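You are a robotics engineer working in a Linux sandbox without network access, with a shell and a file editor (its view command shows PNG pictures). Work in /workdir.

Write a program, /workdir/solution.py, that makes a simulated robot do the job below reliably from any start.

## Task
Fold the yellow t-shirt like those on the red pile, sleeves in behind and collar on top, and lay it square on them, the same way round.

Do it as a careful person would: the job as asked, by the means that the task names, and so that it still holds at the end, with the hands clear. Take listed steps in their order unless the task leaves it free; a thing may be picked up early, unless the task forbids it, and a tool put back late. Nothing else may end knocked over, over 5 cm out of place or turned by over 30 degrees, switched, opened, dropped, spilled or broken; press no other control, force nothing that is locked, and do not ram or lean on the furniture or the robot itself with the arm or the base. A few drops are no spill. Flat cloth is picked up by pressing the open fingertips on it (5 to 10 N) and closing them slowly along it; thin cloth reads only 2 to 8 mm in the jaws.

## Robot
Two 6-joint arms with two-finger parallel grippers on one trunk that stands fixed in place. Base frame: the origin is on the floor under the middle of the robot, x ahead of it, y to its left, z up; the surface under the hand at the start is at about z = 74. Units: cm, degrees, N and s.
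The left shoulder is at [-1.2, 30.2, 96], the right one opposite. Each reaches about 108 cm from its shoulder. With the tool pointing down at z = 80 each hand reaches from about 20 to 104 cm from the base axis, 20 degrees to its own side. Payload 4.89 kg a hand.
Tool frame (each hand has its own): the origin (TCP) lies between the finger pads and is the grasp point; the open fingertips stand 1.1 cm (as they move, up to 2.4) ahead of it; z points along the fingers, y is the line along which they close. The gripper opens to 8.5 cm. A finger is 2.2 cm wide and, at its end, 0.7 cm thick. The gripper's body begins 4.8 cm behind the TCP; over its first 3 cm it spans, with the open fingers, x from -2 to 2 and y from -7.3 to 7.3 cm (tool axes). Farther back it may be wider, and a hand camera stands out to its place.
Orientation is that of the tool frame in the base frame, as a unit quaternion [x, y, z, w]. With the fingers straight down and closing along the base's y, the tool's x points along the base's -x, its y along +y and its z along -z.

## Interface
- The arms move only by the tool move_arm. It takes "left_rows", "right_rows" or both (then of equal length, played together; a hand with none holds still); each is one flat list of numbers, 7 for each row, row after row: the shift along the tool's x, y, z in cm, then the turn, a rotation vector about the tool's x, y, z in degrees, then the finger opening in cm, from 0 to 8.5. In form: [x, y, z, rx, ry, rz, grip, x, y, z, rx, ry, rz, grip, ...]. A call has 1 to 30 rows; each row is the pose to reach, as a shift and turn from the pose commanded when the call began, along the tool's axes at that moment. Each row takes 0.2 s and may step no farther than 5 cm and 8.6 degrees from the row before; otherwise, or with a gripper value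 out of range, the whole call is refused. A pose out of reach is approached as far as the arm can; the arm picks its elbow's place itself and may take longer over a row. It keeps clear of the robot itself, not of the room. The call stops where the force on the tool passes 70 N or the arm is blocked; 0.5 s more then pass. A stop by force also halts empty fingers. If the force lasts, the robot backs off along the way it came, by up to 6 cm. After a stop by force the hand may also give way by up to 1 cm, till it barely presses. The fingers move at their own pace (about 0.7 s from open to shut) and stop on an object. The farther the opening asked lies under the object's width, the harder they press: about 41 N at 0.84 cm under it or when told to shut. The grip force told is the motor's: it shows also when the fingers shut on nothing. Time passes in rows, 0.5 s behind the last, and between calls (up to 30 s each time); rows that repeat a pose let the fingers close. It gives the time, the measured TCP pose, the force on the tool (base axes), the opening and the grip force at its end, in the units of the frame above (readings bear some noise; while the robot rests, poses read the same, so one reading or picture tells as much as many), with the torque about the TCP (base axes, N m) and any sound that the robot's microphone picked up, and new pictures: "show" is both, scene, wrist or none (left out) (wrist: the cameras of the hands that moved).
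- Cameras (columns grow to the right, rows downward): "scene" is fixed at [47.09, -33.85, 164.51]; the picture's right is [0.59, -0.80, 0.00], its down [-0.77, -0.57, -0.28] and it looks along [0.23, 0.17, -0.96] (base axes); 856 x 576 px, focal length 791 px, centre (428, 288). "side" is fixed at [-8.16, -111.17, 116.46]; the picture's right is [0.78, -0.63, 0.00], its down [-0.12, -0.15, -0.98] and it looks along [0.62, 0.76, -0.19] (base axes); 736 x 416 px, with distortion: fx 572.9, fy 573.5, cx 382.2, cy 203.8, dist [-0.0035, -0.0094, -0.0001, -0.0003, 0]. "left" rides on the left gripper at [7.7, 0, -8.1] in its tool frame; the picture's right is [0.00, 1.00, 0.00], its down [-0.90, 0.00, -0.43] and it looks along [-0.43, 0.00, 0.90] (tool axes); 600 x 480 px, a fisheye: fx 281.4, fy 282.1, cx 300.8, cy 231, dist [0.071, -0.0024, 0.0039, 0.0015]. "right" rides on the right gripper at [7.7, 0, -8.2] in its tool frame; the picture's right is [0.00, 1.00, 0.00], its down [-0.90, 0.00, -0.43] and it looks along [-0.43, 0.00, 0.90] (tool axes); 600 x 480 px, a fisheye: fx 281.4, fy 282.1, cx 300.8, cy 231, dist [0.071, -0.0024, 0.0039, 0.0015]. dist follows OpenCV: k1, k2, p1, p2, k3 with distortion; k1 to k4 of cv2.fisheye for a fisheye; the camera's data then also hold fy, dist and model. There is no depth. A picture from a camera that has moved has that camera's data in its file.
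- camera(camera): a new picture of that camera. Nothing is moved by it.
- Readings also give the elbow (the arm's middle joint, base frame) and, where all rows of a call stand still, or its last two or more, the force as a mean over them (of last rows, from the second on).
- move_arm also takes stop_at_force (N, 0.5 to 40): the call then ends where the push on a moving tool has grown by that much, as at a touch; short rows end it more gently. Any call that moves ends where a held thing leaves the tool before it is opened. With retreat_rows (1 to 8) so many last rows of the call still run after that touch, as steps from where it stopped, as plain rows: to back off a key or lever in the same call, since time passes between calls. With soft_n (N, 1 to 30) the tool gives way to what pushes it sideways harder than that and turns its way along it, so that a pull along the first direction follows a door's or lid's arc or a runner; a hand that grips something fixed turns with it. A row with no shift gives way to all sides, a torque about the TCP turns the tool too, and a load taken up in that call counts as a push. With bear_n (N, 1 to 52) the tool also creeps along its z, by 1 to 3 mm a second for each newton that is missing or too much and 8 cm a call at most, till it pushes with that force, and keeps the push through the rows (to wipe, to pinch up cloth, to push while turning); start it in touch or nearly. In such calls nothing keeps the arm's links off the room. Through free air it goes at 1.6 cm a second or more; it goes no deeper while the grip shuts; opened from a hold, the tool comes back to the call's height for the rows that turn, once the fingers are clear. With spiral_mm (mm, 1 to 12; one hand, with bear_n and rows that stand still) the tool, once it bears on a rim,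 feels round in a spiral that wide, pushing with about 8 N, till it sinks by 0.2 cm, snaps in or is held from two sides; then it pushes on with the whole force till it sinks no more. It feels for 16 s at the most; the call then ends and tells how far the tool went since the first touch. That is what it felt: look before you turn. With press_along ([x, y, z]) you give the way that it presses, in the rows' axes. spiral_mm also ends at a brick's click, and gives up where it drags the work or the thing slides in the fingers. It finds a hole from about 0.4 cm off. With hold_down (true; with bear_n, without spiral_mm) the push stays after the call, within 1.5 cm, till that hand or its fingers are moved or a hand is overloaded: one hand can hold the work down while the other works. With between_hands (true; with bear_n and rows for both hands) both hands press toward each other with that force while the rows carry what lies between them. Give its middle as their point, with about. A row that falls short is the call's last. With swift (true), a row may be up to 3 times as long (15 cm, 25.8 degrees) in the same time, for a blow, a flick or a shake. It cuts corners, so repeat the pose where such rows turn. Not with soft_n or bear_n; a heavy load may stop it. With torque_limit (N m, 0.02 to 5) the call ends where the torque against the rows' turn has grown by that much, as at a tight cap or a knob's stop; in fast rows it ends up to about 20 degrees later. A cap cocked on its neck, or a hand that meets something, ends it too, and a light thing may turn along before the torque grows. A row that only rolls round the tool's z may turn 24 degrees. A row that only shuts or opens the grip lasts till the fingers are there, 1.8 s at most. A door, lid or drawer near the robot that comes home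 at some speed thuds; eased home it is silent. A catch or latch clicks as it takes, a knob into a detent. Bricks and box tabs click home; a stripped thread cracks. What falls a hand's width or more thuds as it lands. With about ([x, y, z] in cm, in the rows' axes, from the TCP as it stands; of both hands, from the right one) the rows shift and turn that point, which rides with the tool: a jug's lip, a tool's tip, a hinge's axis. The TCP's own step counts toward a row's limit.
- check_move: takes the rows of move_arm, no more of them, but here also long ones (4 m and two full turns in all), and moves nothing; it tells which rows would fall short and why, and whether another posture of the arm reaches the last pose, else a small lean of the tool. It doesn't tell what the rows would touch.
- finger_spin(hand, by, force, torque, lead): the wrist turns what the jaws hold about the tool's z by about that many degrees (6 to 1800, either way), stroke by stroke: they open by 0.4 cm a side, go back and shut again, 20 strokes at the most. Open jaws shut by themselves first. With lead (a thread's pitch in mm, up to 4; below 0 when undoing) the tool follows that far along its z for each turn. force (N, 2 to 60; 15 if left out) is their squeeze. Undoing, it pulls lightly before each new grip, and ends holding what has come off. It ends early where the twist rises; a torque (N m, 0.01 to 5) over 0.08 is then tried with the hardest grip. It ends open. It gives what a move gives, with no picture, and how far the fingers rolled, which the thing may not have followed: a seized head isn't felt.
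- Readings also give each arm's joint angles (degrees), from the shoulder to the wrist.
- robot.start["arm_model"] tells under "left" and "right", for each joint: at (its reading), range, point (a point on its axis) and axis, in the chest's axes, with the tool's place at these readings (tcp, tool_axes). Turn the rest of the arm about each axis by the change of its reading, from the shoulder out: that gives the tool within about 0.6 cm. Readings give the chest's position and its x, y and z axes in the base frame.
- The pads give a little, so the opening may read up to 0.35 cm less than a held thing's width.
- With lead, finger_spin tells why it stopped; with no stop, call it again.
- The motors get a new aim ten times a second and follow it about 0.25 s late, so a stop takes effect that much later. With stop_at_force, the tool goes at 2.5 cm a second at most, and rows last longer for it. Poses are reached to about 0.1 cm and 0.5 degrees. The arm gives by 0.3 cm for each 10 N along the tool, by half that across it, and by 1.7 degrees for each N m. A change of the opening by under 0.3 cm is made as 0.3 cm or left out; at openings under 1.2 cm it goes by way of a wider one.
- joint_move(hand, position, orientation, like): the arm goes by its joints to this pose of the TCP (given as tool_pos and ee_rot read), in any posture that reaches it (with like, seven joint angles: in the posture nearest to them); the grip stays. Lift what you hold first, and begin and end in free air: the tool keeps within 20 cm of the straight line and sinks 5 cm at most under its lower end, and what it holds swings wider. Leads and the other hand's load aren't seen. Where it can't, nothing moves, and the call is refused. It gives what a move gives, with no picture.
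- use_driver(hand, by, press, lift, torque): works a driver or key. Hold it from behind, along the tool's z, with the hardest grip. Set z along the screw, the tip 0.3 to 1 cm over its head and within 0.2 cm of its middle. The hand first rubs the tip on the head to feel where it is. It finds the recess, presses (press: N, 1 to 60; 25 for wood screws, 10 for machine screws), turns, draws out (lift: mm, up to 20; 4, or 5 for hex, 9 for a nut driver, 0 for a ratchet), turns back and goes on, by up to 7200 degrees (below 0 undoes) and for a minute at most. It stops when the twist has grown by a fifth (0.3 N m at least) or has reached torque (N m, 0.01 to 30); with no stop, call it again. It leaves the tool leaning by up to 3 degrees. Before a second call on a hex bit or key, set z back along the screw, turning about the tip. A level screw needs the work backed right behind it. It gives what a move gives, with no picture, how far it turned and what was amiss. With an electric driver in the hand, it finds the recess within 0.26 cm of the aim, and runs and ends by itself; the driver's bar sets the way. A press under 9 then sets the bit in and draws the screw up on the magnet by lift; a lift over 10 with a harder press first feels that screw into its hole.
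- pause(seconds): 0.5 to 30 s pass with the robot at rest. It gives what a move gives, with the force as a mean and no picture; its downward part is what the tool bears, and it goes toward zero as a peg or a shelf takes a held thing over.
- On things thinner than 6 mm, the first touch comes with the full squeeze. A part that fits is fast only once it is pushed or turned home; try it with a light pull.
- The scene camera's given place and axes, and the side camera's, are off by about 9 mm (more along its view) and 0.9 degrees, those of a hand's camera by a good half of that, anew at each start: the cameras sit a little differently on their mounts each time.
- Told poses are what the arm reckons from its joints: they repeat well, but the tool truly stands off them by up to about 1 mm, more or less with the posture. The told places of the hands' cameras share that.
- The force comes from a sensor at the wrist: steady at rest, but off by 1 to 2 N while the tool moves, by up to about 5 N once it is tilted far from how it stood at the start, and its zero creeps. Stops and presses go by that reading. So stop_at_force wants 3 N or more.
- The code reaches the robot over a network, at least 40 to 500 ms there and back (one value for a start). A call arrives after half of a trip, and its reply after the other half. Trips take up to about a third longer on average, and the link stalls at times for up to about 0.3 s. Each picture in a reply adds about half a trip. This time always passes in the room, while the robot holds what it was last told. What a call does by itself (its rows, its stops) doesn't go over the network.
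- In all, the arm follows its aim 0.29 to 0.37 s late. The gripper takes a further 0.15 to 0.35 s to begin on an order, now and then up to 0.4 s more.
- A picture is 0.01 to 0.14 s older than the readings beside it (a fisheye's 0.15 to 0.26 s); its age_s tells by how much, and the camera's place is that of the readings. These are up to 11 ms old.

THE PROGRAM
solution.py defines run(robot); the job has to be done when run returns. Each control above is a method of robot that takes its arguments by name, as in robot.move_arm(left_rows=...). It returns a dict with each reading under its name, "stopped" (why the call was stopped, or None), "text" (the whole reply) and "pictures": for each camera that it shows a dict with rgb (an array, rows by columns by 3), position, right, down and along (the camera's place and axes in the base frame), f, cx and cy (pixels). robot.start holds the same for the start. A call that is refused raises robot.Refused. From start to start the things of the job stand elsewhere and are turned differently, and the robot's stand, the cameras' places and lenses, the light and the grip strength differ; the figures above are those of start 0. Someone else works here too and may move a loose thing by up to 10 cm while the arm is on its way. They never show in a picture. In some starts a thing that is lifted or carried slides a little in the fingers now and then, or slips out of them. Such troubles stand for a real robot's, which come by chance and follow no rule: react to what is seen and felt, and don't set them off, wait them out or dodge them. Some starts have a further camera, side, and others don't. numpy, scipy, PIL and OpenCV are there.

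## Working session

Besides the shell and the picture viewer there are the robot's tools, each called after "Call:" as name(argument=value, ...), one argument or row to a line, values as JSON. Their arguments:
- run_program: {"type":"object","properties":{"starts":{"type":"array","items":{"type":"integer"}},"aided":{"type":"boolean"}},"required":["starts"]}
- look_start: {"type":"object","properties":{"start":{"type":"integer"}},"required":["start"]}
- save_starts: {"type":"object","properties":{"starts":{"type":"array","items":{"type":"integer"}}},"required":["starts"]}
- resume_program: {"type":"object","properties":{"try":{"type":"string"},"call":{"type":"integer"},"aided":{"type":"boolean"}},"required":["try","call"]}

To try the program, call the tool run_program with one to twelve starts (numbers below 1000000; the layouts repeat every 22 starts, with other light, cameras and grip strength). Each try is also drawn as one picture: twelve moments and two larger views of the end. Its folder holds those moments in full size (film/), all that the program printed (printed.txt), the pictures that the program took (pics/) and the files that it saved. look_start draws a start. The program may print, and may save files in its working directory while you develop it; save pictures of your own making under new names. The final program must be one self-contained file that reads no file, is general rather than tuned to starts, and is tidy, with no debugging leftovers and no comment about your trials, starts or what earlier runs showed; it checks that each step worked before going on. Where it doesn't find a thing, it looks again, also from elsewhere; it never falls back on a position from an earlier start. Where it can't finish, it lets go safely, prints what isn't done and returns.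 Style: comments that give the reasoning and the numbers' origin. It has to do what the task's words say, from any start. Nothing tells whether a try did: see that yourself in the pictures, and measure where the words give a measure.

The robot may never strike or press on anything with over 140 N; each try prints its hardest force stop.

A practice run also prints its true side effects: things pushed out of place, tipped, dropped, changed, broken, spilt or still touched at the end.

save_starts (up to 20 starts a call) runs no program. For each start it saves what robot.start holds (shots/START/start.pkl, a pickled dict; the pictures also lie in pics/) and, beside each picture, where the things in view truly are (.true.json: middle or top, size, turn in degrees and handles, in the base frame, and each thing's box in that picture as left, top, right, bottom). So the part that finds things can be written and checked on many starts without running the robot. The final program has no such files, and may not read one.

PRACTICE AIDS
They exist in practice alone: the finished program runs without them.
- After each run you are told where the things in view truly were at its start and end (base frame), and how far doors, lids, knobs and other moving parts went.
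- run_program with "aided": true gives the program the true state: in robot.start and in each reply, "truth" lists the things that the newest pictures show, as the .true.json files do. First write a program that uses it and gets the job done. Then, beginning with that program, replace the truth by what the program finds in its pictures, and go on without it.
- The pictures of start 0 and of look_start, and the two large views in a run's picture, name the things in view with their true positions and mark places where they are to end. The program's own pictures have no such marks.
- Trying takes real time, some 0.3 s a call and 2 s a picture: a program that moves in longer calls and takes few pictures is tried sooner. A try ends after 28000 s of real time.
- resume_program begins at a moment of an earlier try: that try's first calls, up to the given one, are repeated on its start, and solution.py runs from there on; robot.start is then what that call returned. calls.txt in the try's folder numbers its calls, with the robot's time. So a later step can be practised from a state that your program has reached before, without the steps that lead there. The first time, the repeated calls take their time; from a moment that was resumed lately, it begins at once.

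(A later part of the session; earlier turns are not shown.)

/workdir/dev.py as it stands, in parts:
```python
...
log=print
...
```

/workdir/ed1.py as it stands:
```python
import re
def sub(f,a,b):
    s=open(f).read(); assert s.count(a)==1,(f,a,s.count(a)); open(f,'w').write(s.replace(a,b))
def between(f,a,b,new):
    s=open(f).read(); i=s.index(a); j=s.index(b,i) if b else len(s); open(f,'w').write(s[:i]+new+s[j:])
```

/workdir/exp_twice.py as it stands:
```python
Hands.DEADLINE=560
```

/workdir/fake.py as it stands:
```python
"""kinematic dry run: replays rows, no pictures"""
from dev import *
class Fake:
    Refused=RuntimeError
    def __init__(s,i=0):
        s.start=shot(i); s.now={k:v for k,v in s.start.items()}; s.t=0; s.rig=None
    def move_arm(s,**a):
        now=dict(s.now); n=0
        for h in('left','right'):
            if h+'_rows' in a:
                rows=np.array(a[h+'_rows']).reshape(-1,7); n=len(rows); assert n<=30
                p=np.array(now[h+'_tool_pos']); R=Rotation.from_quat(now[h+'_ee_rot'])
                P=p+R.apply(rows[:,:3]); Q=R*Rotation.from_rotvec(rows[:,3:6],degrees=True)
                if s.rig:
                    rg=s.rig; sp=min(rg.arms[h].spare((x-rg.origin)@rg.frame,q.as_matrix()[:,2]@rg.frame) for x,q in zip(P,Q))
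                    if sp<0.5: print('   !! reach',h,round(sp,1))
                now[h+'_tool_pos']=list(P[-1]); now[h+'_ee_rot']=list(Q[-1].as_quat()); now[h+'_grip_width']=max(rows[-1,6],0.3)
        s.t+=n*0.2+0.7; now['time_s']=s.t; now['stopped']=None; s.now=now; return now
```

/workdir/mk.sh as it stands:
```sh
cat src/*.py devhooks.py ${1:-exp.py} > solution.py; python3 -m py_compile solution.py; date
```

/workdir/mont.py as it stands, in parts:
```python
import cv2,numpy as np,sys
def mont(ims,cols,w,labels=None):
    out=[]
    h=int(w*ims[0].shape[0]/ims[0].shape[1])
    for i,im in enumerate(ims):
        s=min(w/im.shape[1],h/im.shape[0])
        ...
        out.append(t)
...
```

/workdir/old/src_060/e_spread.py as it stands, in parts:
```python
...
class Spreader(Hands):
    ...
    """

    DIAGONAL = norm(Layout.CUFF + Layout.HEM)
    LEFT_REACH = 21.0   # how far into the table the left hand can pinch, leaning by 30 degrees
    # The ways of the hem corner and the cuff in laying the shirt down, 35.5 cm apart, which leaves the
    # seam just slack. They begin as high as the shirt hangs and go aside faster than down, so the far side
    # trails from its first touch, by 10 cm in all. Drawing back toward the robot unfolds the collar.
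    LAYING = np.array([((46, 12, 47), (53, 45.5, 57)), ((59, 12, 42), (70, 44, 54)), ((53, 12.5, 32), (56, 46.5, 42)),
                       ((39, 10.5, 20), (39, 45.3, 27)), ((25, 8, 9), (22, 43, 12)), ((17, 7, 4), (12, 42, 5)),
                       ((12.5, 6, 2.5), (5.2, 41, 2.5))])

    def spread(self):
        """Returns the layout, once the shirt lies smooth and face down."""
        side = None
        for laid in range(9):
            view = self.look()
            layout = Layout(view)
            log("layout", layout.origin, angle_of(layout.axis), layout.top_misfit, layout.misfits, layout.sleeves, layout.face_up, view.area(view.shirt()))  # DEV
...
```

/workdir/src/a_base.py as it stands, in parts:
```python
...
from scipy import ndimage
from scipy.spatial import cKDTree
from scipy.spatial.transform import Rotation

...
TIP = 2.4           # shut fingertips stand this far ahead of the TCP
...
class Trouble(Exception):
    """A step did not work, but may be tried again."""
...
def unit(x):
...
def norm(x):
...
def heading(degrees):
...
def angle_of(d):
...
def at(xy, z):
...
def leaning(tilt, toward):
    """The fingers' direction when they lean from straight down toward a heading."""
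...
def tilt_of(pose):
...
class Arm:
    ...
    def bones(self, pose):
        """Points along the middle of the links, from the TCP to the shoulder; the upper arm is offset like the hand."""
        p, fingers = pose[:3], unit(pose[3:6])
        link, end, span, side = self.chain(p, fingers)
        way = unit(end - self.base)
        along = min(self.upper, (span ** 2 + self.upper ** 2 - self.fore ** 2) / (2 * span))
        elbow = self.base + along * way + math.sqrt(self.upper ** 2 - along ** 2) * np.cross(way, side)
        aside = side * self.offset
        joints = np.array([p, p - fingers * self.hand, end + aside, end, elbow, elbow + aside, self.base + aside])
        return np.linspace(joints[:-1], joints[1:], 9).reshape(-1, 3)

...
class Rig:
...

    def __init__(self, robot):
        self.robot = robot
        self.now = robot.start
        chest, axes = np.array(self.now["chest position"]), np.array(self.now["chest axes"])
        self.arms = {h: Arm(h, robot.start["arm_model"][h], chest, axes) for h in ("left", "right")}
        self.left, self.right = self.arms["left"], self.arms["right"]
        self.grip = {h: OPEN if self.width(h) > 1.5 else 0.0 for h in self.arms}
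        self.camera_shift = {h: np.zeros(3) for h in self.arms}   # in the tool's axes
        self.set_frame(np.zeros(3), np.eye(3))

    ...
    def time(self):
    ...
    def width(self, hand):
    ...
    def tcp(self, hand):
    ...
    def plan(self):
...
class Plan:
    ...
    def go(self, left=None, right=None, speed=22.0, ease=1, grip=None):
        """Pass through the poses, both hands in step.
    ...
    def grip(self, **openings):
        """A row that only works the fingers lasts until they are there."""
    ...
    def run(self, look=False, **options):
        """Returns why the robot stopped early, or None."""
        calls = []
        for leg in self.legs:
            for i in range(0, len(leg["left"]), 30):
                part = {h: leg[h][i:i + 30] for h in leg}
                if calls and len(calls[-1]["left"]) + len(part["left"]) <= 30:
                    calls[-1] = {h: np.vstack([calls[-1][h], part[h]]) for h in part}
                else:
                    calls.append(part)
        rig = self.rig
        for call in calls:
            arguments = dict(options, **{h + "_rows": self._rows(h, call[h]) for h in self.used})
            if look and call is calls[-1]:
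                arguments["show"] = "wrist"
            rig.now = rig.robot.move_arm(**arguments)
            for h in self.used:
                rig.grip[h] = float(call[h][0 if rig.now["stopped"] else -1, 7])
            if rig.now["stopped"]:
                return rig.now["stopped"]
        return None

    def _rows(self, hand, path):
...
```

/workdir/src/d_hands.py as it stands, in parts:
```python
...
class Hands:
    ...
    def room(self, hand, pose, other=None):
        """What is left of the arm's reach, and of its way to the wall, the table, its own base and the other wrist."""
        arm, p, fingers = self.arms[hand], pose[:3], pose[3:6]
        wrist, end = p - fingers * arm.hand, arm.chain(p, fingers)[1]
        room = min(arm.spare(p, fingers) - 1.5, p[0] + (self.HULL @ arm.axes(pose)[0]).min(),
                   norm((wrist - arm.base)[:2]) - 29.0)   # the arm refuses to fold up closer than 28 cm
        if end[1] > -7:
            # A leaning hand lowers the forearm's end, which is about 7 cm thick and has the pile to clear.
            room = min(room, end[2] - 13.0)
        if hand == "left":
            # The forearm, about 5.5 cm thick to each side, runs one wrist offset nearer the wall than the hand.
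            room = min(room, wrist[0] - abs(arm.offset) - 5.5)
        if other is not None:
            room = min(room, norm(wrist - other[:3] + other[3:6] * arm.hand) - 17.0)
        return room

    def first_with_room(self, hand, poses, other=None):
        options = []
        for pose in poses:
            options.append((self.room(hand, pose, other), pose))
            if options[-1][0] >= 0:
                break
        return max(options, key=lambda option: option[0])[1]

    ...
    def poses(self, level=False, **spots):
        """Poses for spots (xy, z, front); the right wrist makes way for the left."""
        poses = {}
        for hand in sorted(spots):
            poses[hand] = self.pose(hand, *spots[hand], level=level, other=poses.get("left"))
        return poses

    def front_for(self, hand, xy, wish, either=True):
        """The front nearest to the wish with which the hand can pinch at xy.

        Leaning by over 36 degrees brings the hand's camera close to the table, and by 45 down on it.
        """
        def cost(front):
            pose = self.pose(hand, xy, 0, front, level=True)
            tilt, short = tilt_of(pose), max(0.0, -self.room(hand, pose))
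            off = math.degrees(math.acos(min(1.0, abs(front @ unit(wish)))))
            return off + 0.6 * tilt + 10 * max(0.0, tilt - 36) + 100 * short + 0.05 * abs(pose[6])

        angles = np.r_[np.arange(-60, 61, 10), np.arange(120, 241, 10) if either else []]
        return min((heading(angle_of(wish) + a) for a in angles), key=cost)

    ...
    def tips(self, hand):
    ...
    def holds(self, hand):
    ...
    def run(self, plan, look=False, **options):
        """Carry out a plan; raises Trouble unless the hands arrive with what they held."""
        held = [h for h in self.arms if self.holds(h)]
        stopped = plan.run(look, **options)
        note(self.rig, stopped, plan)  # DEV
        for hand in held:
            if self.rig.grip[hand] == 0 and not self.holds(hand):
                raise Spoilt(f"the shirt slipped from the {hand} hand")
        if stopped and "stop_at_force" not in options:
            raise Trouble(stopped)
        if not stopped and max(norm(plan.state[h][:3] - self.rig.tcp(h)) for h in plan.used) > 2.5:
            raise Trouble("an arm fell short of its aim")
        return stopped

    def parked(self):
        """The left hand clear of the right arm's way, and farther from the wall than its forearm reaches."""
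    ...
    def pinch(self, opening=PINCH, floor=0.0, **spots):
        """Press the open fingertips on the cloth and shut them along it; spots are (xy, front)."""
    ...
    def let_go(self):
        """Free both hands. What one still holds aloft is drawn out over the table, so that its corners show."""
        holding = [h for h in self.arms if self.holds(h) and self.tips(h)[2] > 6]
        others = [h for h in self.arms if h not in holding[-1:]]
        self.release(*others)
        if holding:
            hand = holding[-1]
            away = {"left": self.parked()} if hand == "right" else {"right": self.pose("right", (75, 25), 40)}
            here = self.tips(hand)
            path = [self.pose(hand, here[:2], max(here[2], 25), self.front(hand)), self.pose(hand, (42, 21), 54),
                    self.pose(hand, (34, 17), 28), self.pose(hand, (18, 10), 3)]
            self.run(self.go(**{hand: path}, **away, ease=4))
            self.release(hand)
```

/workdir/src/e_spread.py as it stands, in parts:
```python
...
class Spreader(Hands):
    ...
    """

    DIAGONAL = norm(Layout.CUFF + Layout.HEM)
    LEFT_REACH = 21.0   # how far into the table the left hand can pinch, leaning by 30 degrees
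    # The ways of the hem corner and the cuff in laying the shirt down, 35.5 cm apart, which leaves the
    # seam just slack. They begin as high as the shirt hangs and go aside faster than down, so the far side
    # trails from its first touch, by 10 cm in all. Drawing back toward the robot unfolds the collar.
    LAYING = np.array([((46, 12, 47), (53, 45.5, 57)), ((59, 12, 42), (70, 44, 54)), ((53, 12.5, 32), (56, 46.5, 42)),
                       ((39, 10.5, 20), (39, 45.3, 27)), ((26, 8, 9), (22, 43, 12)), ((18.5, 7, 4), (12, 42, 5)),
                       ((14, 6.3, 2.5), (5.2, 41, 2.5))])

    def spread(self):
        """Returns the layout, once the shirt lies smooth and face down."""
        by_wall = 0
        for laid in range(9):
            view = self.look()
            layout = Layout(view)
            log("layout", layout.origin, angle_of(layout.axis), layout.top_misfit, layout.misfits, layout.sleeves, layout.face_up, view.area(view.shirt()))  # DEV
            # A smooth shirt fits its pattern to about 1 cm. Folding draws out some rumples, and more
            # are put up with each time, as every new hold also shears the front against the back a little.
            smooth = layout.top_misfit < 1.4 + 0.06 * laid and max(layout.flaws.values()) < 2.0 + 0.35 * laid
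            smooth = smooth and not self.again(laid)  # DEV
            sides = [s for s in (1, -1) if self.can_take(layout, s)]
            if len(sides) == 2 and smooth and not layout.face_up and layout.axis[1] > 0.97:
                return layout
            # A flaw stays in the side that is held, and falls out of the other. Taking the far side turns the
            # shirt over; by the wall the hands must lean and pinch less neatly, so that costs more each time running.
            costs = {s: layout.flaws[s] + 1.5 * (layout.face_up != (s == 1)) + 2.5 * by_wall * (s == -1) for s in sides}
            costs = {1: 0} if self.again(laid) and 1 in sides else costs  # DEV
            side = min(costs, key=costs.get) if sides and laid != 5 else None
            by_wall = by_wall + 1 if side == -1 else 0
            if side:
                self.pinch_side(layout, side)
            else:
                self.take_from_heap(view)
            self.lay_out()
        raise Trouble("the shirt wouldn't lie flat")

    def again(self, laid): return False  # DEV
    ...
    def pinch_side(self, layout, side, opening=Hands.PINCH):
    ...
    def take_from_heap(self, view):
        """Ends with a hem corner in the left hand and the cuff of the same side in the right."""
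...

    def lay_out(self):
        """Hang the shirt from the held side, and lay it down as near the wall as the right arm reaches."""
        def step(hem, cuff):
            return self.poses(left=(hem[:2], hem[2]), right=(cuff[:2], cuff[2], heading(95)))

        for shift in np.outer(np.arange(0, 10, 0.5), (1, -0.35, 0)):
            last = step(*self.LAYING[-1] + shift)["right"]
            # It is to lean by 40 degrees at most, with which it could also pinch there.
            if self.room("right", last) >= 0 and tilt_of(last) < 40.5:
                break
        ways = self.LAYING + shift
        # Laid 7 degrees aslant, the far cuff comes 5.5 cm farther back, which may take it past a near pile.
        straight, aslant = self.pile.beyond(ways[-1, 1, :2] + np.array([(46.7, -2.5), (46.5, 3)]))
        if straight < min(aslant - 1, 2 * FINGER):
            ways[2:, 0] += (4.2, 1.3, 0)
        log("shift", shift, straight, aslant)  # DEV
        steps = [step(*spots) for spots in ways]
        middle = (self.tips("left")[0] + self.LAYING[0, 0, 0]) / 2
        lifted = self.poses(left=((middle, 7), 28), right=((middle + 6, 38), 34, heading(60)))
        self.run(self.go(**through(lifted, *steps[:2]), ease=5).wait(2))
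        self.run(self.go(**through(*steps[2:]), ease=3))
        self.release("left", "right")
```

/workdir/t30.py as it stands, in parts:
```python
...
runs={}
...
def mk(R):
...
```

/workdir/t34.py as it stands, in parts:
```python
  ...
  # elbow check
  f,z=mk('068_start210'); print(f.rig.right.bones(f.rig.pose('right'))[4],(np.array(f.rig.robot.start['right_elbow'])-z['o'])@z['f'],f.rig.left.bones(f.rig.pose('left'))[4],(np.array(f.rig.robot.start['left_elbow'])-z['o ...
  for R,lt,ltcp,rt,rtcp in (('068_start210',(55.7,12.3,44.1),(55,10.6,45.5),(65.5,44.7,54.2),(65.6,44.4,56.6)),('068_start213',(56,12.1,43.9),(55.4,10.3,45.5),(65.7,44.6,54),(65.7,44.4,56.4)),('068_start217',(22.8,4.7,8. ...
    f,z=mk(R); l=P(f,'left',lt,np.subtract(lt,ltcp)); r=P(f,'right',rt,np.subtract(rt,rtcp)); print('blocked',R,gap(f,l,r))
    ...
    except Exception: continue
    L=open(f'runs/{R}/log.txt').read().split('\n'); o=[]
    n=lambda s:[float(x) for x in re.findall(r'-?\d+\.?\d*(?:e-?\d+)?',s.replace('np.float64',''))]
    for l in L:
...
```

```bash
cd /workdir; cp -r src old/src_068; cat > e.py <<'EOF'
from ed1 import sub, between
A,D,E,F='src/a_base.py','src/d_hands.py','src/e_spread.py','src/f_fold.py'
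sub(A,'''from scipy.spatial import cKDTree
''','''from scipy.spatial import cKDTree, distance
''')
sub(A,'''        """Points along the middle of the links, from the TCP to the shoulder; the upper arm is offset like the hand."""''',
'''        """Nine points along each of the six links from the TCP to the shoulder; the upper arm is offset like the hand."""''')
sub(A,'''        return np.linspace(joints[:-1], joints[1:], 9).reshape(-1, 3)''','''        return np.linspace(joints[:-1], joints[1:], 9, axis=1).reshape(-1, 3)''')
sub(A,'''            for h in self.used:
                rig.grip[h] = float(call[h][0 if rig.now["stopped"] else -1, 7])
            if rig.now["stopped"]:
                return rig.now["stopped"]
        return None
''','''            stopped = rig.now["stopped"]
            if not stopped and max(norm(call[h][-1, :3] - rig.tcp(h)) for h in self.used) > 2.5:
                stopped = "an arm fell short of its aim"
            for h in self.used:
                # After an early end, the fingers tell which of the call's openings they had come to.
                openings = [rig.grip[h], *call[h][:, 7]] if stopped else call[h][-1:, 7]
                rig.grip[h] = float(min(openings, key=lambda opening: abs(opening - rig.width(h))))
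            if stopped:
                return stopped
        return None
''')
sub(D,'''        if not stopped and max(norm(plan.state[h][:3] - self.rig.tcp(h)) for h in plan.used) > 2.5:
            raise Trouble("an arm fell short of its aim")
        return stopped
''','''        return stopped
''')
sub(D,'''        if stopped and "stop_at_force" not in options:
''','''        if stopped and not (self.rig.now["stopped"] and "stop_at_force" in options):
''')
sub(D,'''and of its way to the wall, the table, its own base and the other wrist."""''','''and of its way to the wall, the table, its own base and the other arm."""''')
sub(D,'''        if other is not None:
            room = min(room, norm(wrist - other[:3] + other[3:6] * arm.hand) - 17.0)
        return room
''','''        if other is None or room < -5:
            return room
        if hand == "left":
            return min(room, self.between(pose, other)[0])
        return min(room, norm(wrist - other[:3] + other[3:6] * arm.hand) - 17.0)

    def between(self, left, right):
        """The room between the left hand and the right arm, which reaches across it, and the way out of it."""
        hand, arm = self.arms["left"].bones(left)[:9], self.arms["right"].bones(right)[18:]
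        # The robot keeps the hand's axis 12 cm from the forearm's and 15 cm from the upper arm's; 2 cm are added.
        gaps = distance.cdist(hand, arm) - np.repeat((14.0, 17.0), 18)
        i, j = np.unravel_index(gaps.argmin(), gaps.shape)
        return gaps[i, j], unit(hand[i] - arm[j])
''')
between(D,'''        """Poses for spots (xy, z, front); the right''','''    def front_for''','''        """Poses for spots (xy, z, front). The right wrist makes way for the left, and the left hand for the right arm."""
        def pose(hand, other):
            return self.pose(hand, *spots[hand], level=level, other=other) if hand in spots else self.rig.pose(hand)

        right = pose("right", pose("left", None))
        poses = {"left": pose("left", right), "right": right}
        return {hand: poses[hand] for hand in spots}

''')
sub(D,'''        holding = [h for h in self.arms if self.holds(h) and self.tips(h)[2] > 6]
        others = [h for h in self.arms if h not in holding[-1:]]
''','''        left = self.rig.pose("left")
        room, out = self.between(left, self.rig.pose("right"))
        if room < 0:
            # The arms block each other, and rising would only bring them closer.
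            left[:2] += 8 * unit(out[:2])
            self.run(self.rig.plan().grip(left=2.5).go(left=left))
        holding = [h for h in self.arms if self.holds(h) and self.tips(h)[2] > 6]
        others = [h for h in self.arms if h not in holding[-1:]]
''')
sub(E,'''((26, 8, 9), (22, 43, 12)), ((18.5, 7, 4), (12, 42, 5)),
                       ((14, 6.3, 2.5), (5.2, 41, 2.5))])''','''((25, 8, 9), (22, 43, 12)), ((17, 7, 4), (12, 42, 5)),
                       ((12.5, 6, 2.5), (5.2, 41, 2.5))])''')
sub(E,'''            if side:
                self.pinch_side(layout, side)
            else:
                self.take_from_heap(view)
            self.lay_out()
''','''            if side:
                self.pinch_side(layout, side)
                self.lay_out(inset=1.5)
            else:
                self.take_from_heap(view)
                self.lay_out()
''')
sub(E,'''    def lay_out(self):
        """Hang the shirt from the held side, and lay it down as near the wall as the right arm reaches."""
''','''    def lay_out(self, inset=0.0):
        """Hang the shirt from the held side, and lay it down as near the wall as the right arm reaches.

        `inset` is how far inside its corner the hem is held.
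        """
''')
between(E,'''        # Laid 7 degrees aslant''','''        steps = [step(*spots)''','''        ways[4:, 0, 0] += inset
        log("shift", shift)  # DEV
''')
EOF
python3 e.py; cat > t35.py <<'EOF'
from t30 import *
import dev,time
dev.note=lambda *a:None; dev.log=lambda *a:None
def P(f,h,tip,fingers): fingers=unit(fingers); return np.r_[np.array(tip)-TIP*fingers,fingers,0]
for R,lt,ltcp,rt,rtcp in (('068_start210',(55.7,12.3,44.1),(55,10.6,45.5),(65.5,44.7,54.2),(65.6,44.4,56.6)),('068_start213',(56,12.1,43.9),(55.4,10.3,45.5),(65.7,44.6,54),(65.7,44.4,56.4)),('068_start217',(22.8,4.7,8.6),(22.8,4.4,10.9),(12.3,36.1,8.9),(12.3,34.6,10.8))):
    f,z=mk(R); l=P(f,'left',lt,np.subtract(lt,ltcp)); r=P(f,'right',rt,np.subtract(rt,rtcp)); print('blocked',R,f.between(l,r))
def rep(f,s,**spots):
    l0=f.pose('left',*spots['left'],level=spots.get('lv',False))
    return '(%d>%d %.1f>%.1f r%.1f)'%(tilt_of(l0),tilt_of(s['left']),f.between(l0,s['right'])[0],f.between(s['left'],s['right'])[0],f.room('left',s['left']))
for L in sorted(runs):
    f,z=mk(runs[L]); t=time.time()
    def step(hem,cuff): return f.poses(left=(hem[:2],hem[2]),right=(cuff[:2],cuff[2],heading(95)))
    for shift in np.outer(np.arange(0, 10, 0.5), (1, -0.35, 0)):
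        last = step(*f.LAYING[-1] + shift)["right"]
        if f.room("right", last) >= 0 and tilt_of(last) < 40.5: break
    print(L,f.rig.right.base[:2].round(),shift[0],*[rep(f,step(*w),left=(w[0][:2],w[0][2])) for w in (f.LAYING+shift)[[0,1,2,3,6]]],round(time.time()-t,2))
n=lambda s:[float(x) for x in re.findall(r'-?\d+\.?\d*(?:e-?\d+)?',s.replace('np.float64',''))]
for R in sorted(glob.glob('runs/06[678]_*')):
    R=R[5:]; f,z=mk(R); o=[]
    for l in open(f'runs/{R}/log.txt'):
        if l.startswith('fold') or l.startswith('half'):
            v=n(l)
            if l.startswith('fold') and v[0]>30: continue
            for zz in (10,0):
                sp=dict(left=(np.array(v[0:2]),zz,np.array(v[2:4])),right=(np.array(v[4:6]),zz,np.array(v[6:8])))
                o+=[l[0],rep(f,f.poses(True,**sp),lv=True,**sp)]
    print(R,*o[:8])
EOF
python3 t35.py
```

```text
blocked 068_start210 (np.float64(-1.6542508991481668), array([-0.92,  0.39, -0.06]))
blocked 068_start213 (np.float64(-2.6793984568546296), array([-0.95,  0.31, -0.  ]))
blocked 068_start217 (np.float64(-2.174080150381158), array([ 0.32, -0.93, -0.19]))
0 [ 84. -23.] 0.0 (45>45 6.6>6.6 r0.9) (48>59 -0.5>0.1 r4.4) (33>39 -0.7>0.1 r2.5) (14>14 4.7>4.7 r0.6) (14>14 6.3>6.3 r0.4) 0.33
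1 [ 85. -23.] 0.0 (45>45 6.9>6.9 r0.6) (48>50 -0.0>0.0 r1.7) (36>39 -0.2>0.2 r2.3) (14>14 4.7>4.7 r0.3) (14>14 8.4>8.4 r0.0) 0.36
2 [ 90. -23.] 0.5 (42>42 9.9>9.9 r0.8) (42>42 1.7>1.7 r0.4) (29>29 1.8>1.8 r0.4) (11>11 5.9>5.9 r0.2) (14>14 8.0>8.0 r0.6) 0.32
3 [ 85. -23.] 0.0 (45>45 6.9>6.9 r0.7) (48>50 -0.0>0.0 r1.7) (36>38 -0.2>0.2 r2.3) (14>14 4.6>4.6 r0.4) (14>14 8.4>8.4 r0.0) 0.3
4 [ 85. -23.] 0.0 (42>42 7.1>7.1 r0.1) (45>50 -0.2>0.0 r2.4) (33>36 -0.4>0.1 r1.8) (14>14 5.0>5.0 r1.1) (14>14 9.0>9.0 r0.0) 0.3
5 [ 86. -23.] 0.0 (42>42 7.7>7.7 r0.3) (44>44 0.6>0.6 r0.6) (33>33 0.2>0.2 r0.9) (14>14 5.3>5.3 r1.1) (14>14 8.6>8.6 r0.0) 0.27
6 [ 86. -22.] 0.0 (42>42 6.4>6.4 r0.7) (45>57 -0.3>0.1 r4.9) (29>33 -0.1>0.3 r1.3) (11>11 5.5>5.5 r0.2) (14>14 9.2>9.2 r0.0) 0.28
7 [ 85. -24.] 0.0 (45>45 6.6>6.6 r0.1) (48>57 -0.2>0.1 r2.9) (36>42 -0.6>0.3 r2.8) (17>17 4.5>4.5 r1.1) (14>14 8.4>8.4 r0.0) 0.31
8 [ 84. -23.] 0.0 (45>45 6.8>6.8 r1.1) (48>54 -0.1>0.0 r3.0) (33>39 -0.6>0.2 r2.7) (14>14 4.7>4.7 r0.9) (14>14 6.3>6.3 r0.4) 0.31
9 [ 88. -29.] 3.0 (54>54 7.7>7.7 r0.7) (57>57 1.3>1.3 r0.2) (42>42 0.5>0.5 r0.0) (24>24 5.5>5.5 r0.9) (11>11 8.3>8.3 r0.0) 0.63
10 [ 85. -23.] 0.0 (42>42 7.1>7.1 r0.2) (45>48 -0.1>0.2 r1.4) (33>36 -0.4>0.0 r1.9) (14>14 4.8>4.8 r1.2) (14>14 5.9>5.9 r0.4) 0.3
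11 [ 84. -24.] 0.0 (45>45 6.7>6.7 r0.9) (48>59 -0.3>0.1 r4.4) (33>38 -0.8>0.0 r2.5) (14>14 4.5>4.5 r0.7) (14>14 6.2>6.2 r0.4) 0.27
12 [ 78. -24.] 0.0 (48>48 2.9>2.9 r0.4) (54>69 -3.4>-2.7 r3.7) (39>66 -2.5>0.2 r7.3) (17>17 3.1>3.1 r0.7) (14>14 7.1>7.1 r0.5) 0.34
13 [ 85. -23.] 0.0 (45>45 6.9>6.9 r1.0) (48>48 0.0>0.0 r1.0) (33>39 -0.6>0.2 r2.6) (14>14 4.7>4.7 r0.8) (14>14 5.9>5.9 r0.4) 0.3
14 [ 90. -27.] 3.5 (50>50 7.4>7.4 r0.4) (54>54 1.9>1.9 r0.4) (42>42 1.5>1.5 r0.9) (21>21 5.1>5.1 r0.2) (11>11 8.7>8.7 r0.6) 0.7
15 [ 80. -23.] 0.0 (45>45 3.8>3.8 r0.3) (50>69 -3.5>-2.7 r4.9) (36>57 -1.9>0.0 r7.0) (14>14 3.8>3.8 r0.3) (14>14 7.2>7.2 r0.5) 0.33
16 [ 83. -23.] 0.0 (45>45 6.4>6.4 r0.9) (48>63 -0.6>0.0 r4.9) (33>42 -1.0>0.1 r3.5) (14>14 4.4>4.4 r0.8) (14>14 6.2>6.2 r0.4) 0.29
17 [ 84. -22.] 0.0 (42>42 5.7>5.7 r0.0) (45>69 -1.2>-0.2 r6.6) (33>36 -0.4>0.0 r1.7) (14>14 5.0>5.0 r1.0) (14>14 6.3>6.3 r0.4) 0.31
18 [ 84. -24.] 0.0 (45>45 6.6>6.6 r0.7) (48>63 -0.4>0.2 r4.8) (36>42 -0.5>0.2 r3.3) (14>14 4.5>4.5 r0.5) (14>14 6.2>6.2 r0.4) 0.33
19 [ 88. -28.] 2.5 (54>54 7.9>7.9 r0.6) (57>57 1.4>1.4 r0.3) (42>42 0.7>0.7 r0.1) (23>23 4.6>4.6 r0.8) (14>14 8.7>8.7 r0.4) 0.58
20 [ 90. -23.] 0.5 (42>42 9.9>9.9 r0.9) (42>42 1.7>1.7 r0.4) (29>29 1.8>1.8 r0.4) (11>11 5.9>5.9 r0.2) (14>14 8.0>8.0 r0.6) 0.33
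21 [ 84. -24.] 0.0 (45>45 6.3>6.3 r0.4) (48>66 -0.6>0.1 r5.1) (36>45 -0.7>0.2 r4.0) (14>14 4.3>4.3 r0.2) (14>14 6.2>6.2 r0.4) 0.31
066_start176 f (0>0 4.8>4.8 r0.7) f (0>0 6.0>6.0 r0.7) h (0>0 10.4>10.4 r3.8) h (0>0 10.4>10.4 r5.0)
066_start177 f (0>0 1.6>1.6 r0.9) f (0>0 2.8>2.8 r0.9) h (0>0 11.4>11.4 r2.8) h (0>0 11.4>11.4 r4.1)
066_start181 f (0>0 3.5>3.5 r0.5) f (0>0 4.6>4.6 r0.5) h (0>0 10.6>10.6 r3.1) h (0>0 10.6>10.6 r4.4)
066_start183 f (2>2 0.3>0.3 r0.1) f (0>0 0.3>0.3 r0.2) h (0>0 12.0>12.0 r0.9) h (0>0 12.0>12.0 r2.1)
066_start184 f (0>0 2.4>2.4 r0.7) f (0>0 3.5>3.5 r0.7) h (0>0 11.3>11.3 r2.8) h (0>0 11.3>11.3 r4.0)
066_start186 f (17>17 5.9>5.9 r0.3) f (17>17 5.9>5.9 r0.3) h (0>0 11.8>11.8 r2.3) h (0>0 11.8>11.8 r3.5)
066_start189 f (0>0 4.8>4.8 r3.7) f (0>0 6.0>6.0 r4.1) h (0>0 10.6>10.6 r3.2) h (0>0 10.6>10.6 r4.5)
066_start197 f (17>17 8.6>8.6 r0.4) f (17>17 8.9>8.9 r0.4) h (0>0 10.9>10.9 r4.0) h (0>0 10.9>10.9 r5.2)
067_start198 f (0>0 3.2>3.2 r0.9) f (0>0 4.3>4.3 r2.1) h (0>0 10.0>10.0 r1.8) h (0>0 10.0>10.0 r3.0)
067_start200 f (0>11 -3.1>0.0 r2.8) f (0>11 -3.1>0.0 r2.8) h (0>0 11.5>11.5 r3.2) h (0>0 11.5>11.5 r4.5)
067_start203 f (0>0 4.8>4.8 r1.1) f (0>0 6.0>6.0 r1.7) h (0>0 10.2>10.2 r1.9) h (0>0 10.2>10.2 r3.1)
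067_start206 f (0>0 2.0>2.0 r1.7) f (0>0 3.1>3.1 r1.7) h (0>0 11.2>11.2 r1.9) h (0>0 11.2>11.2 r3.1)
067_start209 f (0>0 3.8>3.8 r2.0) f (0>0 5.1>5.1 r2.0) h (0>0 10.8>10.8 r3.8) h (0>0 10.8>10.8 r5.0)
067_start211 f (0>0 4.9>4.9 r0.6) f (0>0 6.1>6.1 r0.6) h (0>0 10.7>10.7 r3.6) h (0>0 10.7>10.7 r4.9)
067_start212
067_start219 f (14>14 4.5>4.5 r0.2) f (14>14 5.8>5.8 r0.2) h (0>0 11.2>11.2 r2.5) h (0>0 11.2>11.2 r3.7)
068_start207 f (5>5 1.3>1.3 r0.1) f (5>5 1.3>1.3 r1.2) h (11>11 10.6>10.6 r-3.2) h (8>8 10.6>10.6 r-2.0)
068_start210
068_start213
068_start217
068_start218 f (0>11 -2.4>0.6 r3.6) f (0>11 -2.4>0.6 r3.6) h (0>0 10.8>10.8 r3.7) h (0>0 10.8>10.8 r5.0)
068_start225 f (0>0 1.2>1.2 r0.2) f (0>0 1.2>1.2 r0.2) h (0>0 11.3>11.3 r2.3) h (0>0 11.3>11.3 r3.5)
068_start234 f (8>8 0.8>0.8 r1.2) f (5>8 -0.1>0.8 r2.2) h (36>36 17.2>17.2 r-2.8) h (26>26 15.4>15.4 r-1.9)
068_start256
```

```bash
cd /workdir; cat > t36.py <<'EOF'
from t30 import *
import dev,time
dev.note=lambda *a:None; dev.log=lambda *a:None
from scipy.spatial.distance import cdist
def ug(f,l,r): return cdist(f.arms['left'].bones(l)[:9],f.arms['right'].bones(r)[36:]).min()
for L in (12,15,17,0):
    f,z=mk(runs[L])
    for k in (1,2):
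        hem,cuff=f.LAYING[k]
        l=f.pose('left',hem[:2],hem[2]); r=f.pose('right',cuff[:2],cuff[2],heading(95))
        print(L,k,'base gap',round(ug(f,l,r),1),'tilts',round(tilt_of(l)),round(tilt_of(r)))
        away=cuff[:2]-f.rig.right.base[:2]
        for a in (0,30,60,90):
            o=[]
            for t in (10,20,30,40):
                fi=leaning(t,heading(angle_of(away)+a)); p=f.rig.right.pose(at(cuff[:2],cuff[2])-TIP*fi,fi,heading(95)); o.append((round(ug(f,l,p),1),round(f.room('right',p),1)))
            print('   turn',a,[(float(a),float(b)) for a,b in o])
        for dx,dy,dz in ((-3,0,0),(-5,0,0),(0,0,-3),(0,3,0),(0,-3,0)):
            l=f.pose('left',hem[:2]+(dx,dy),hem[2]+dz); print('   hem',dx,dy,dz,round(ug(f,l,r),1),end='')
        print()
EOF
python3 t36.py
```

```text
12 1 base gap 13.6 tilts 54 6
   turn 0 [(14.5, 3.0), (16.2, 7.9), (17.6, 13.0), (19.0, 18.0)]
   turn 30 [(14.6, 2.3), (16.4, 6.5), (17.5, 10.8), (18.1, 15.3)]
   turn 60 [(14.2, 0.5), (16.0, 2.9), (17.2, 5.4), (18.0, 8.0)]
   turn 90 [(12.5, -1.8), (13.9, -1.8), (15.4, -1.7), (16.5, -1.6)]
   hem -3 0 0 16.0   hem -5 0 0 17.6   hem 0 0 -3 13.9   hem 0 3 0 15.0   hem 0 -3 0 12.5
12 2 base gap 14.5 tilts 39 0
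   turn 0 [(16.7, 7.0), (19.1, 12.0), (21.2, 17.0), (22.6, 21.8)]
   turn 30 [(16.8, 6.3), (18.8, 10.6), (20.5, 15.0), (21.6, 19.3)]
   turn 60 [(16.4, 4.4), (18.0, 6.8), (19.2, 9.4), (20.2, 11.9)]
   turn 90 [(15.4, 2.0), (16.5, 1.9), (17.6, 1.9), (18.3, 1.8)]
   hem -3 0 0 16.7   hem -5 0 0 18.4   hem 0 0 -3 14.6   hem 0 3 0 15.6   hem 0 -3 0 13.5
15 1 base gap 13.5 tilts 51 3
   turn 0 [(15.2, 3.6), (17.0, 8.5), (18.4, 13.5), (19.9, 18.5)]
   turn 30 [(15.3, 2.9), (17.0, 7.0), (18.1, 11.4), (18.8, 15.9)]
   turn 60 [(14.9, 1.1), (16.6, 3.4), (17.7, 5.9), (18.5, 8.5)]
   turn 90 [(13.6, -1.2), (14.9, -1.2), (16.3, -1.1), (17.2, -1.0)]
   hem -3 0 0 16.0   hem -5 0 0 17.6   hem 0 0 -3 13.8   hem 0 3 0 14.6   hem 0 -3 0 12.6
15 2 base gap 15.1 tilts 36 0
   turn 0 [(17.5, 7.4), (19.9, 12.5), (22.0, 17.5), (23.4, 22.2)]
   turn 30 [(17.5, 6.7), (19.5, 11.0), (21.2, 15.4), (22.3, 19.7)]
   turn 60 [(17.0, 4.8), (18.5, 7.3), (19.8, 9.8), (20.7, 12.3)]
   turn 90 [(16.1, 2.4), (17.0, 2.3), (18.1, 2.3), (18.8, 2.3)]
   hem -3 0 0 17.2   hem -5 0 0 18.9   hem 0 0 -3 15.2   hem 0 3 0 16.1   hem 0 -3 0 14.2
17 1 base gap 15.8 tilts 45 3
   turn 0 [(17.5, 3.5), (19.2, 8.4), (21.2, 13.5), (23.0, 18.5)]
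   turn 30 [(17.7, 2.8), (19.5, 7.0), (20.7, 11.4), (21.7, 15.9)]
   turn 60 [(17.2, 1.0), (18.9, 3.4), (20.1, 5.9), (20.9, 8.5)]
   turn 90 [(15.7, -1.3), (17.1, -1.3), (18.5, -1.2), (19.5, -1.1)]
   hem -3 0 0 18.4   hem -5 0 0 20.1   hem 0 0 -3 15.9   hem 0 3 0 16.7   hem 0 -3 0 15.0
17 2 base gap 16.6 tilts 33 0
   turn 0 [(19.2, 6.7), (22.0, 11.7), (24.2, 16.7), (25.7, 21.5)]
   turn 30 [(19.2, 6.0), (21.8, 10.3), (23.5, 14.7), (24.7, 19.0)]
   turn 60 [(18.8, 4.1), (20.7, 6.6), (22.0, 9.1), (23.0, 11.6)]
   turn 90 [(18.0, 1.7), (19.0, 1.6), (20.0, 1.6), (20.9, 1.5)]
   hem -3 0 0 18.8   hem -5 0 0 20.6   hem 0 0 -3 16.7   hem 0 3 0 17.3   hem 0 -3 0 15.9
0 1 base gap 16.5 tilts 48 6
   turn 0 [(17.6, 3.2), (19.2, 8.1), (21.0, 13.1), (22.6, 18.1)]
   turn 30 [(17.6, 2.4), (19.5, 6.6), (20.7, 11.0), (21.6, 15.5)]
   turn 60 [(17.1, 0.7), (18.8, 3.0), (20.1, 5.5), (20.9, 8.1)]
   turn 90 [(15.2, -1.7), (16.7, -1.7), (18.1, -1.6), (19.4, -1.4)]
   hem -3 0 0 18.9   hem -5 0 0 20.5   hem 0 0 -3 16.7   hem 0 3 0 17.4   hem 0 -3 0 15.6
0 2 base gap 16.3 tilts 33 0
   turn 0 [(18.9, 6.3), (21.8, 11.4), (24.1, 16.3), (25.6, 21.1)]
   turn 30 [(19.0, 5.6), (21.6, 9.9), (23.4, 14.3), (24.6, 18.6)]
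   turn 60 [(18.6, 3.7), (20.5, 6.2), (21.9, 8.7), (22.9, 11.2)]
   turn 90 [(17.7, 1.3), (18.8, 1.2), (19.8, 1.2), (20.8, 1.2)]
   hem -3 0 0 18.9   hem -5 0 0 20.3   hem 0 0 -3 16.9   hem 0 3 0 17.4   hem 0 -3 0 15.7
```

```bash
cd /workdir; cat > e.py <<'EOF'
from ed1 import sub, between
A,D,E,F='src/a_base.py','src/d_hands.py','src/e_spread.py','src/f_fold.py'
between(D,'''        if hand == "left":
            return min(room, self.between''','''    def first_with_room''','''        if hand == "left":
            return min(room, self.gap(pose, other, "forearm")[0])
        return min(room, self.gap(other, pose, "upper arm")[0], norm(wrist - other[:3] + other[3:6] * arm.hand) - 17.0)

    def gap(self, left, right, part):
        """The room between the left hand and a part of the right arm, which reaches across it; and the way out."""
        points, least = self.APART[part]
        hand, arm = self.arms["left"].bones(left)[:9], self.arms["right"].bones(right)[points]
        gaps = distance.cdist(hand, arm)
        i, j = np.unravel_index(gaps.argmin(), gaps.shape)
        return gaps[i, j] - least, unit(hand[i] - arm[j])

''')
sub(D,'''
    def __init__(self, robot):
''','''    # The robot keeps a hand's axis 12 cm from the other forearm's and 15 cm from the upper arm's; 2 cm are added.
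    APART = {"forearm": (slice(18, 36), 14.0), "upper arm": (slice(36, 54), 17.0)}

    def __init__(self, robot):
''')
sub(D,'''        room, out = self.between(left, self.rig.pose("right"))
''','''        room, out = min((self.gap(left, self.rig.pose("right"), part) for part in self.APART), key=lambda gap: gap[0])
''')
sub(D,'''The right wrist makes way for the left, and the left hand for the right arm."""''','''The right wrist and elbow make way for the left hand, and that for the forearm."""''')
EOF
python3 e.py; cat > t35.py <<'EOF'
from t30 import *
import dev,time
dev.note=lambda *a:None; dev.log=lambda *a:None
def rep(f,s):
    return '(%d %d g%.1f %.1f)'%(tilt_of(s['left']),tilt_of(s['right']),*[f.gap(s['left'],s['right'],p)[0] for p in f.APART])
def watch(f):
    """min gaps over all rows that are sent"""
    worst=[9,9]; old=f.run
    def run(plan,*a,**k):
        for leg in plan.legs:
            for l,r in zip(leg['left'],leg['right']):
                for i,p in enumerate(f.APART): worst[i]=min(worst[i],f.gap(l[:7],r[:7],p)[0])
        return old(plan,*a,**k)
    f.run=run; return worst
for L in sorted(runs):
    f,z=mk(runs[L]); t=time.time()
    def step(hem,cuff): return f.poses(left=(hem[:2],hem[2]),right=(cuff[:2],cuff[2],heading(95)))
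    for shift in np.outer(np.arange(0, 10, 0.5), (1, -0.35, 0)):
        last = step(*f.LAYING[-1] + shift)["right"]
        if f.room("right", last) >= 0 and tilt_of(last) < 40.5: break
    print(L,f.rig.right.base[:2].round(),shift[0],*[rep(f,step(*w)) for w in (f.LAYING+shift)[[0,1,2,3,6]]],end=' ')
    f.rig.grip={'left':0,'right':0}
    f.run(f.go(**f.poses(left=((46,6),1),right=((55,41),1))))
    w=watch(f); t=time.time(); f.lay_out(1.5); print('worst',np.round(w,1),round(time.time()-t,2),end=' ')
    w[:]=9,9
    f.run(f.go(right=f.pose('right',(35,26),50),left=f.parked())); print(np.round(w,1),end=' ')
    w[:]=9,9; s=shift[0]
    f.pinch(3.0,left=(np.array([20.3+s,4.7]),heading(90)),right=(np.array([9.8+s,36]),heading(90))); print(np.round(w,1),round(tilt_of(f.rig.pose('left'))))
EOF
python3 t35.py
```

```text
0 [ 84. -23.] 0.0 (45 21 g20.3 6.6) (48 8 g16.3 0.3) (33 2 g15.7 0.1) (14 0 g17.7 4.7) (14 26 g6.3 11.3) worst [8.6 0.3] 0.44 [9 9] [3.1 9. ] 0
1 [ 85. -23.] 0.0 (45 21 g20.5 6.9) (48 8 g16.6 0.7) (36 2 g16.4 0.6) (14 0 g17.8 4.7) (14 29 g8.4 11.7) worst [8.  0.7] 0.4 [9 9] [1.9 9. ] 0
2 [ 90. -23.] 0.5 (42 24 g21.1 9.9) (42 5 g17.7 1.7) (29 2 g17.1 1.8) (11 0 g18.4 5.9) (14 39 g8.0 14.7) worst [7.5 1.7] 0.5 [9 9] [0. 9.] 18
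3 [ 85. -23.] 0.0 (45 21 g20.5 6.9) (48 8 g16.7 0.7) (36 2 g16.4 0.6) (14 0 g17.8 4.6) (14 29 g8.4 11.6) worst [8.  0.7] 0.46 [9 9] [1.9 9. ] 0
4 [ 85. -23.] 0.0 (42 21 g20.5 7.1) (45 8 g16.5 0.5) (33 2 g16.1 0.5) (14 0 g18.0 5.0) (14 26 g9.0 11.2) worst [8.1 0.5] 0.44 [9 9] [1.9 9. ] 0
5 [ 86. -23.] 0.0 (42 21 g21.0 7.7) (44 5 g16.5 0.6) (33 0 g16.0 0.2) (14 0 g18.4 5.3) (14 29 g8.6 12.3) worst [7.8 0.6] 0.43 [9 9] [0.9 9. ] 0
6 [ 86. -22.] 0.0 (42 17 g20.3 6.4) (45 5 g16.5 0.6) (29 2 g16.2 0.8) (11 0 g17.8 5.5) (14 26 g9.2 11.7) worst [8.3 0.6] 0.42 [9 9] [2. 9.] 0
7 [ 85. -24.] 0.0 (45 21 g20.3 6.6) (48 8 g16.6 0.6) (36 2 g16.2 0.4) (17 0 g18.3 4.5) (14 29 g8.4 11.7) worst [7.5 0.6] 0.41 [9 9] [0.8 9. ] 0
8 [ 84. -23.] 0.0 (45 21 g20.4 6.8) (48 8 g16.6 0.6) (33 2 g15.9 0.2) (14 0 g17.8 4.7) (14 26 g6.3 11.5) worst [8.  0.6] 0.42 [9 9] [1.9 9. ] 0
9 [ 88. -29.] 3.0 (54 26 g20.6 7.7) (57 11 g17.1 1.3) (42 5 g16.2 0.5) (24 5 g19.3 5.5) (11 38 g8.3 15.4) worst [7.4 1. ] 0.78 [9 9] [0.4 9. ] 15
10 [ 85. -23.] 0.0 (42 21 g20.4 7.1) (45 5 g16.1 0.1) (33 2 g16.1 0.5) (14 0 g17.9 4.8) (14 29 g5.9 12.1) worst [8.1 0.1] 0.44 [9 9] [1.9 9. ] 0
11 [ 84. -24.] 0.0 (45 21 g20.3 6.7) (48 8 g16.5 0.5) (33 2 g15.7 0.1) (14 0 g17.7 4.5) (14 26 g6.2 11.4) worst [8.  0.5] 0.44 [9 9] [1.9 9. ] 0
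12 [ 78. -24.] 0.0 (48 17 g17.5 2.9) (54 26 g16.1 0.1) (39 11 g15.6 0.2) (17 0 g16.5 3.1) (14 17 g11.2 7.1) worst [9.  0.1] 0.46 [9.  7.8] [7.7 5.6] 0
13 [ 85. -23.] 0.0 (45 21 g20.5 6.9) (48 5 g15.9 0.0) (33 2 g15.9 0.3) (14 0 g17.8 4.7) (14 29 g5.9 12.1) worst [8. 0.] 0.47 [9 9] [1.6 9. ] 0
14 [ 90. -27.] 3.5 (50 23 g20.9 7.4) (54 11 g17.7 1.9) (42 5 g17.2 1.5) (21 2 g18.9 5.1) (11 39 g8.7 15.8) worst [7.4 1.9] 0.86 [9 9] [0.2 9. ] 15
15 [ 80. -23.] 0.0 (45 17 g18.1 3.8) (50 21 g16.0 0.1) (36 8 g15.4 0.2) (14 0 g16.5 3.8) (14 21 g7.2 8.7) worst [9.  0.1] 0.45 [9.  8.4] [7.8 6.6] 0
16 [ 83. -23.] 0.0 (45 21 g20.1 6.4) (48 8 g16.1 0.1) (33 5 g16.0 0.5) (14 0 g17.5 4.4) (14 26 g6.2 11.0) worst [8.5 0.1] 0.45 [9 9] [3. 9.] 0
17 [ 84. -22.] 0.0 (42 17 g19.7 5.7) (45 8 g16.3 0.3) (33 2 g16.0 0.3) (14 0 g18.0 5.0) (14 26 g6.3 11.4) worst [8.6 0.3] 0.43 [9 9] [3.1 9. ] 0
18 [ 84. -24.] 0.0 (45 21 g20.2 6.6) (48 8 g16.3 0.3) (36 2 g16.1 0.3) (14 0 g17.6 4.5) (14 26 g6.2 11.3) worst [8.  0.3] 0.45 [9 9] [1.9 9. ] 0
19 [ 88. -28.] 2.5 (54 26 g20.7 7.9) (57 11 g17.3 1.4) (42 5 g16.4 0.7) (23 2 g18.9 4.6) (14 39 g8.7 14.5) worst [7.5 1.2] 0.8 [9 9] [0.1 9. ] 15
20 [ 90. -23.] 0.5 (42 24 g21.1 9.9) (42 5 g17.7 1.7) (29 2 g17.1 1.8) (11 0 g18.5 5.9) (14 39 g8.0 14.7) worst [7.5 1.7] 0.5 [9 9] [0.3 9. ] 18
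21 [ 84. -24.] 0.0 (45 21 g20.0 6.3) (48 8 g16.1 0.1) (36 2 g15.9 0.1) (14 0 g17.4 4.3) (14 26 g6.2 11.1) worst [7.9 0.1] 0.47 [9 9] [2.7 9. ] 0
```

```bash
cd /workdir; python3 t15.py 2>&1 | tail -5; sh mk.sh exp_twice.py
```

```text
   117.1 [ 36.  -34.   26.   -0.    0.   -1.   -2.7] [78.4  16.8   4.62 -0.    0.   -1.   11.18]
   119.8 [ 36.  -34.   26.   -0.    0.   -1.   -2.7] [78.4  16.8  40.   -0.    0.   -1.   11.18]
   121.5 [ 36.  -34.   26.   -0.    0.   -1.   -2.7] [78.29 20.59 29.8  -0.    0.   -1.   10.02]
final [-1.65 -0.18  1.44 -0.02] -1.8104524496281869 1.444783382890808 -2.8520879641236405 2.5
final [-1.65 -0.18  1.44 -0.02] -1.8 1.4 {'its size': 1.8, 'its extent': 2.1, 'its edges': 1.7, 'its place': 2.0, 'a part that sticks out': 0.7, 'its corners': 2.3, 'creases': 0.9, 'a hidden front': 5.7, 'its collar': 2.5}
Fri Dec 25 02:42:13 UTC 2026
```

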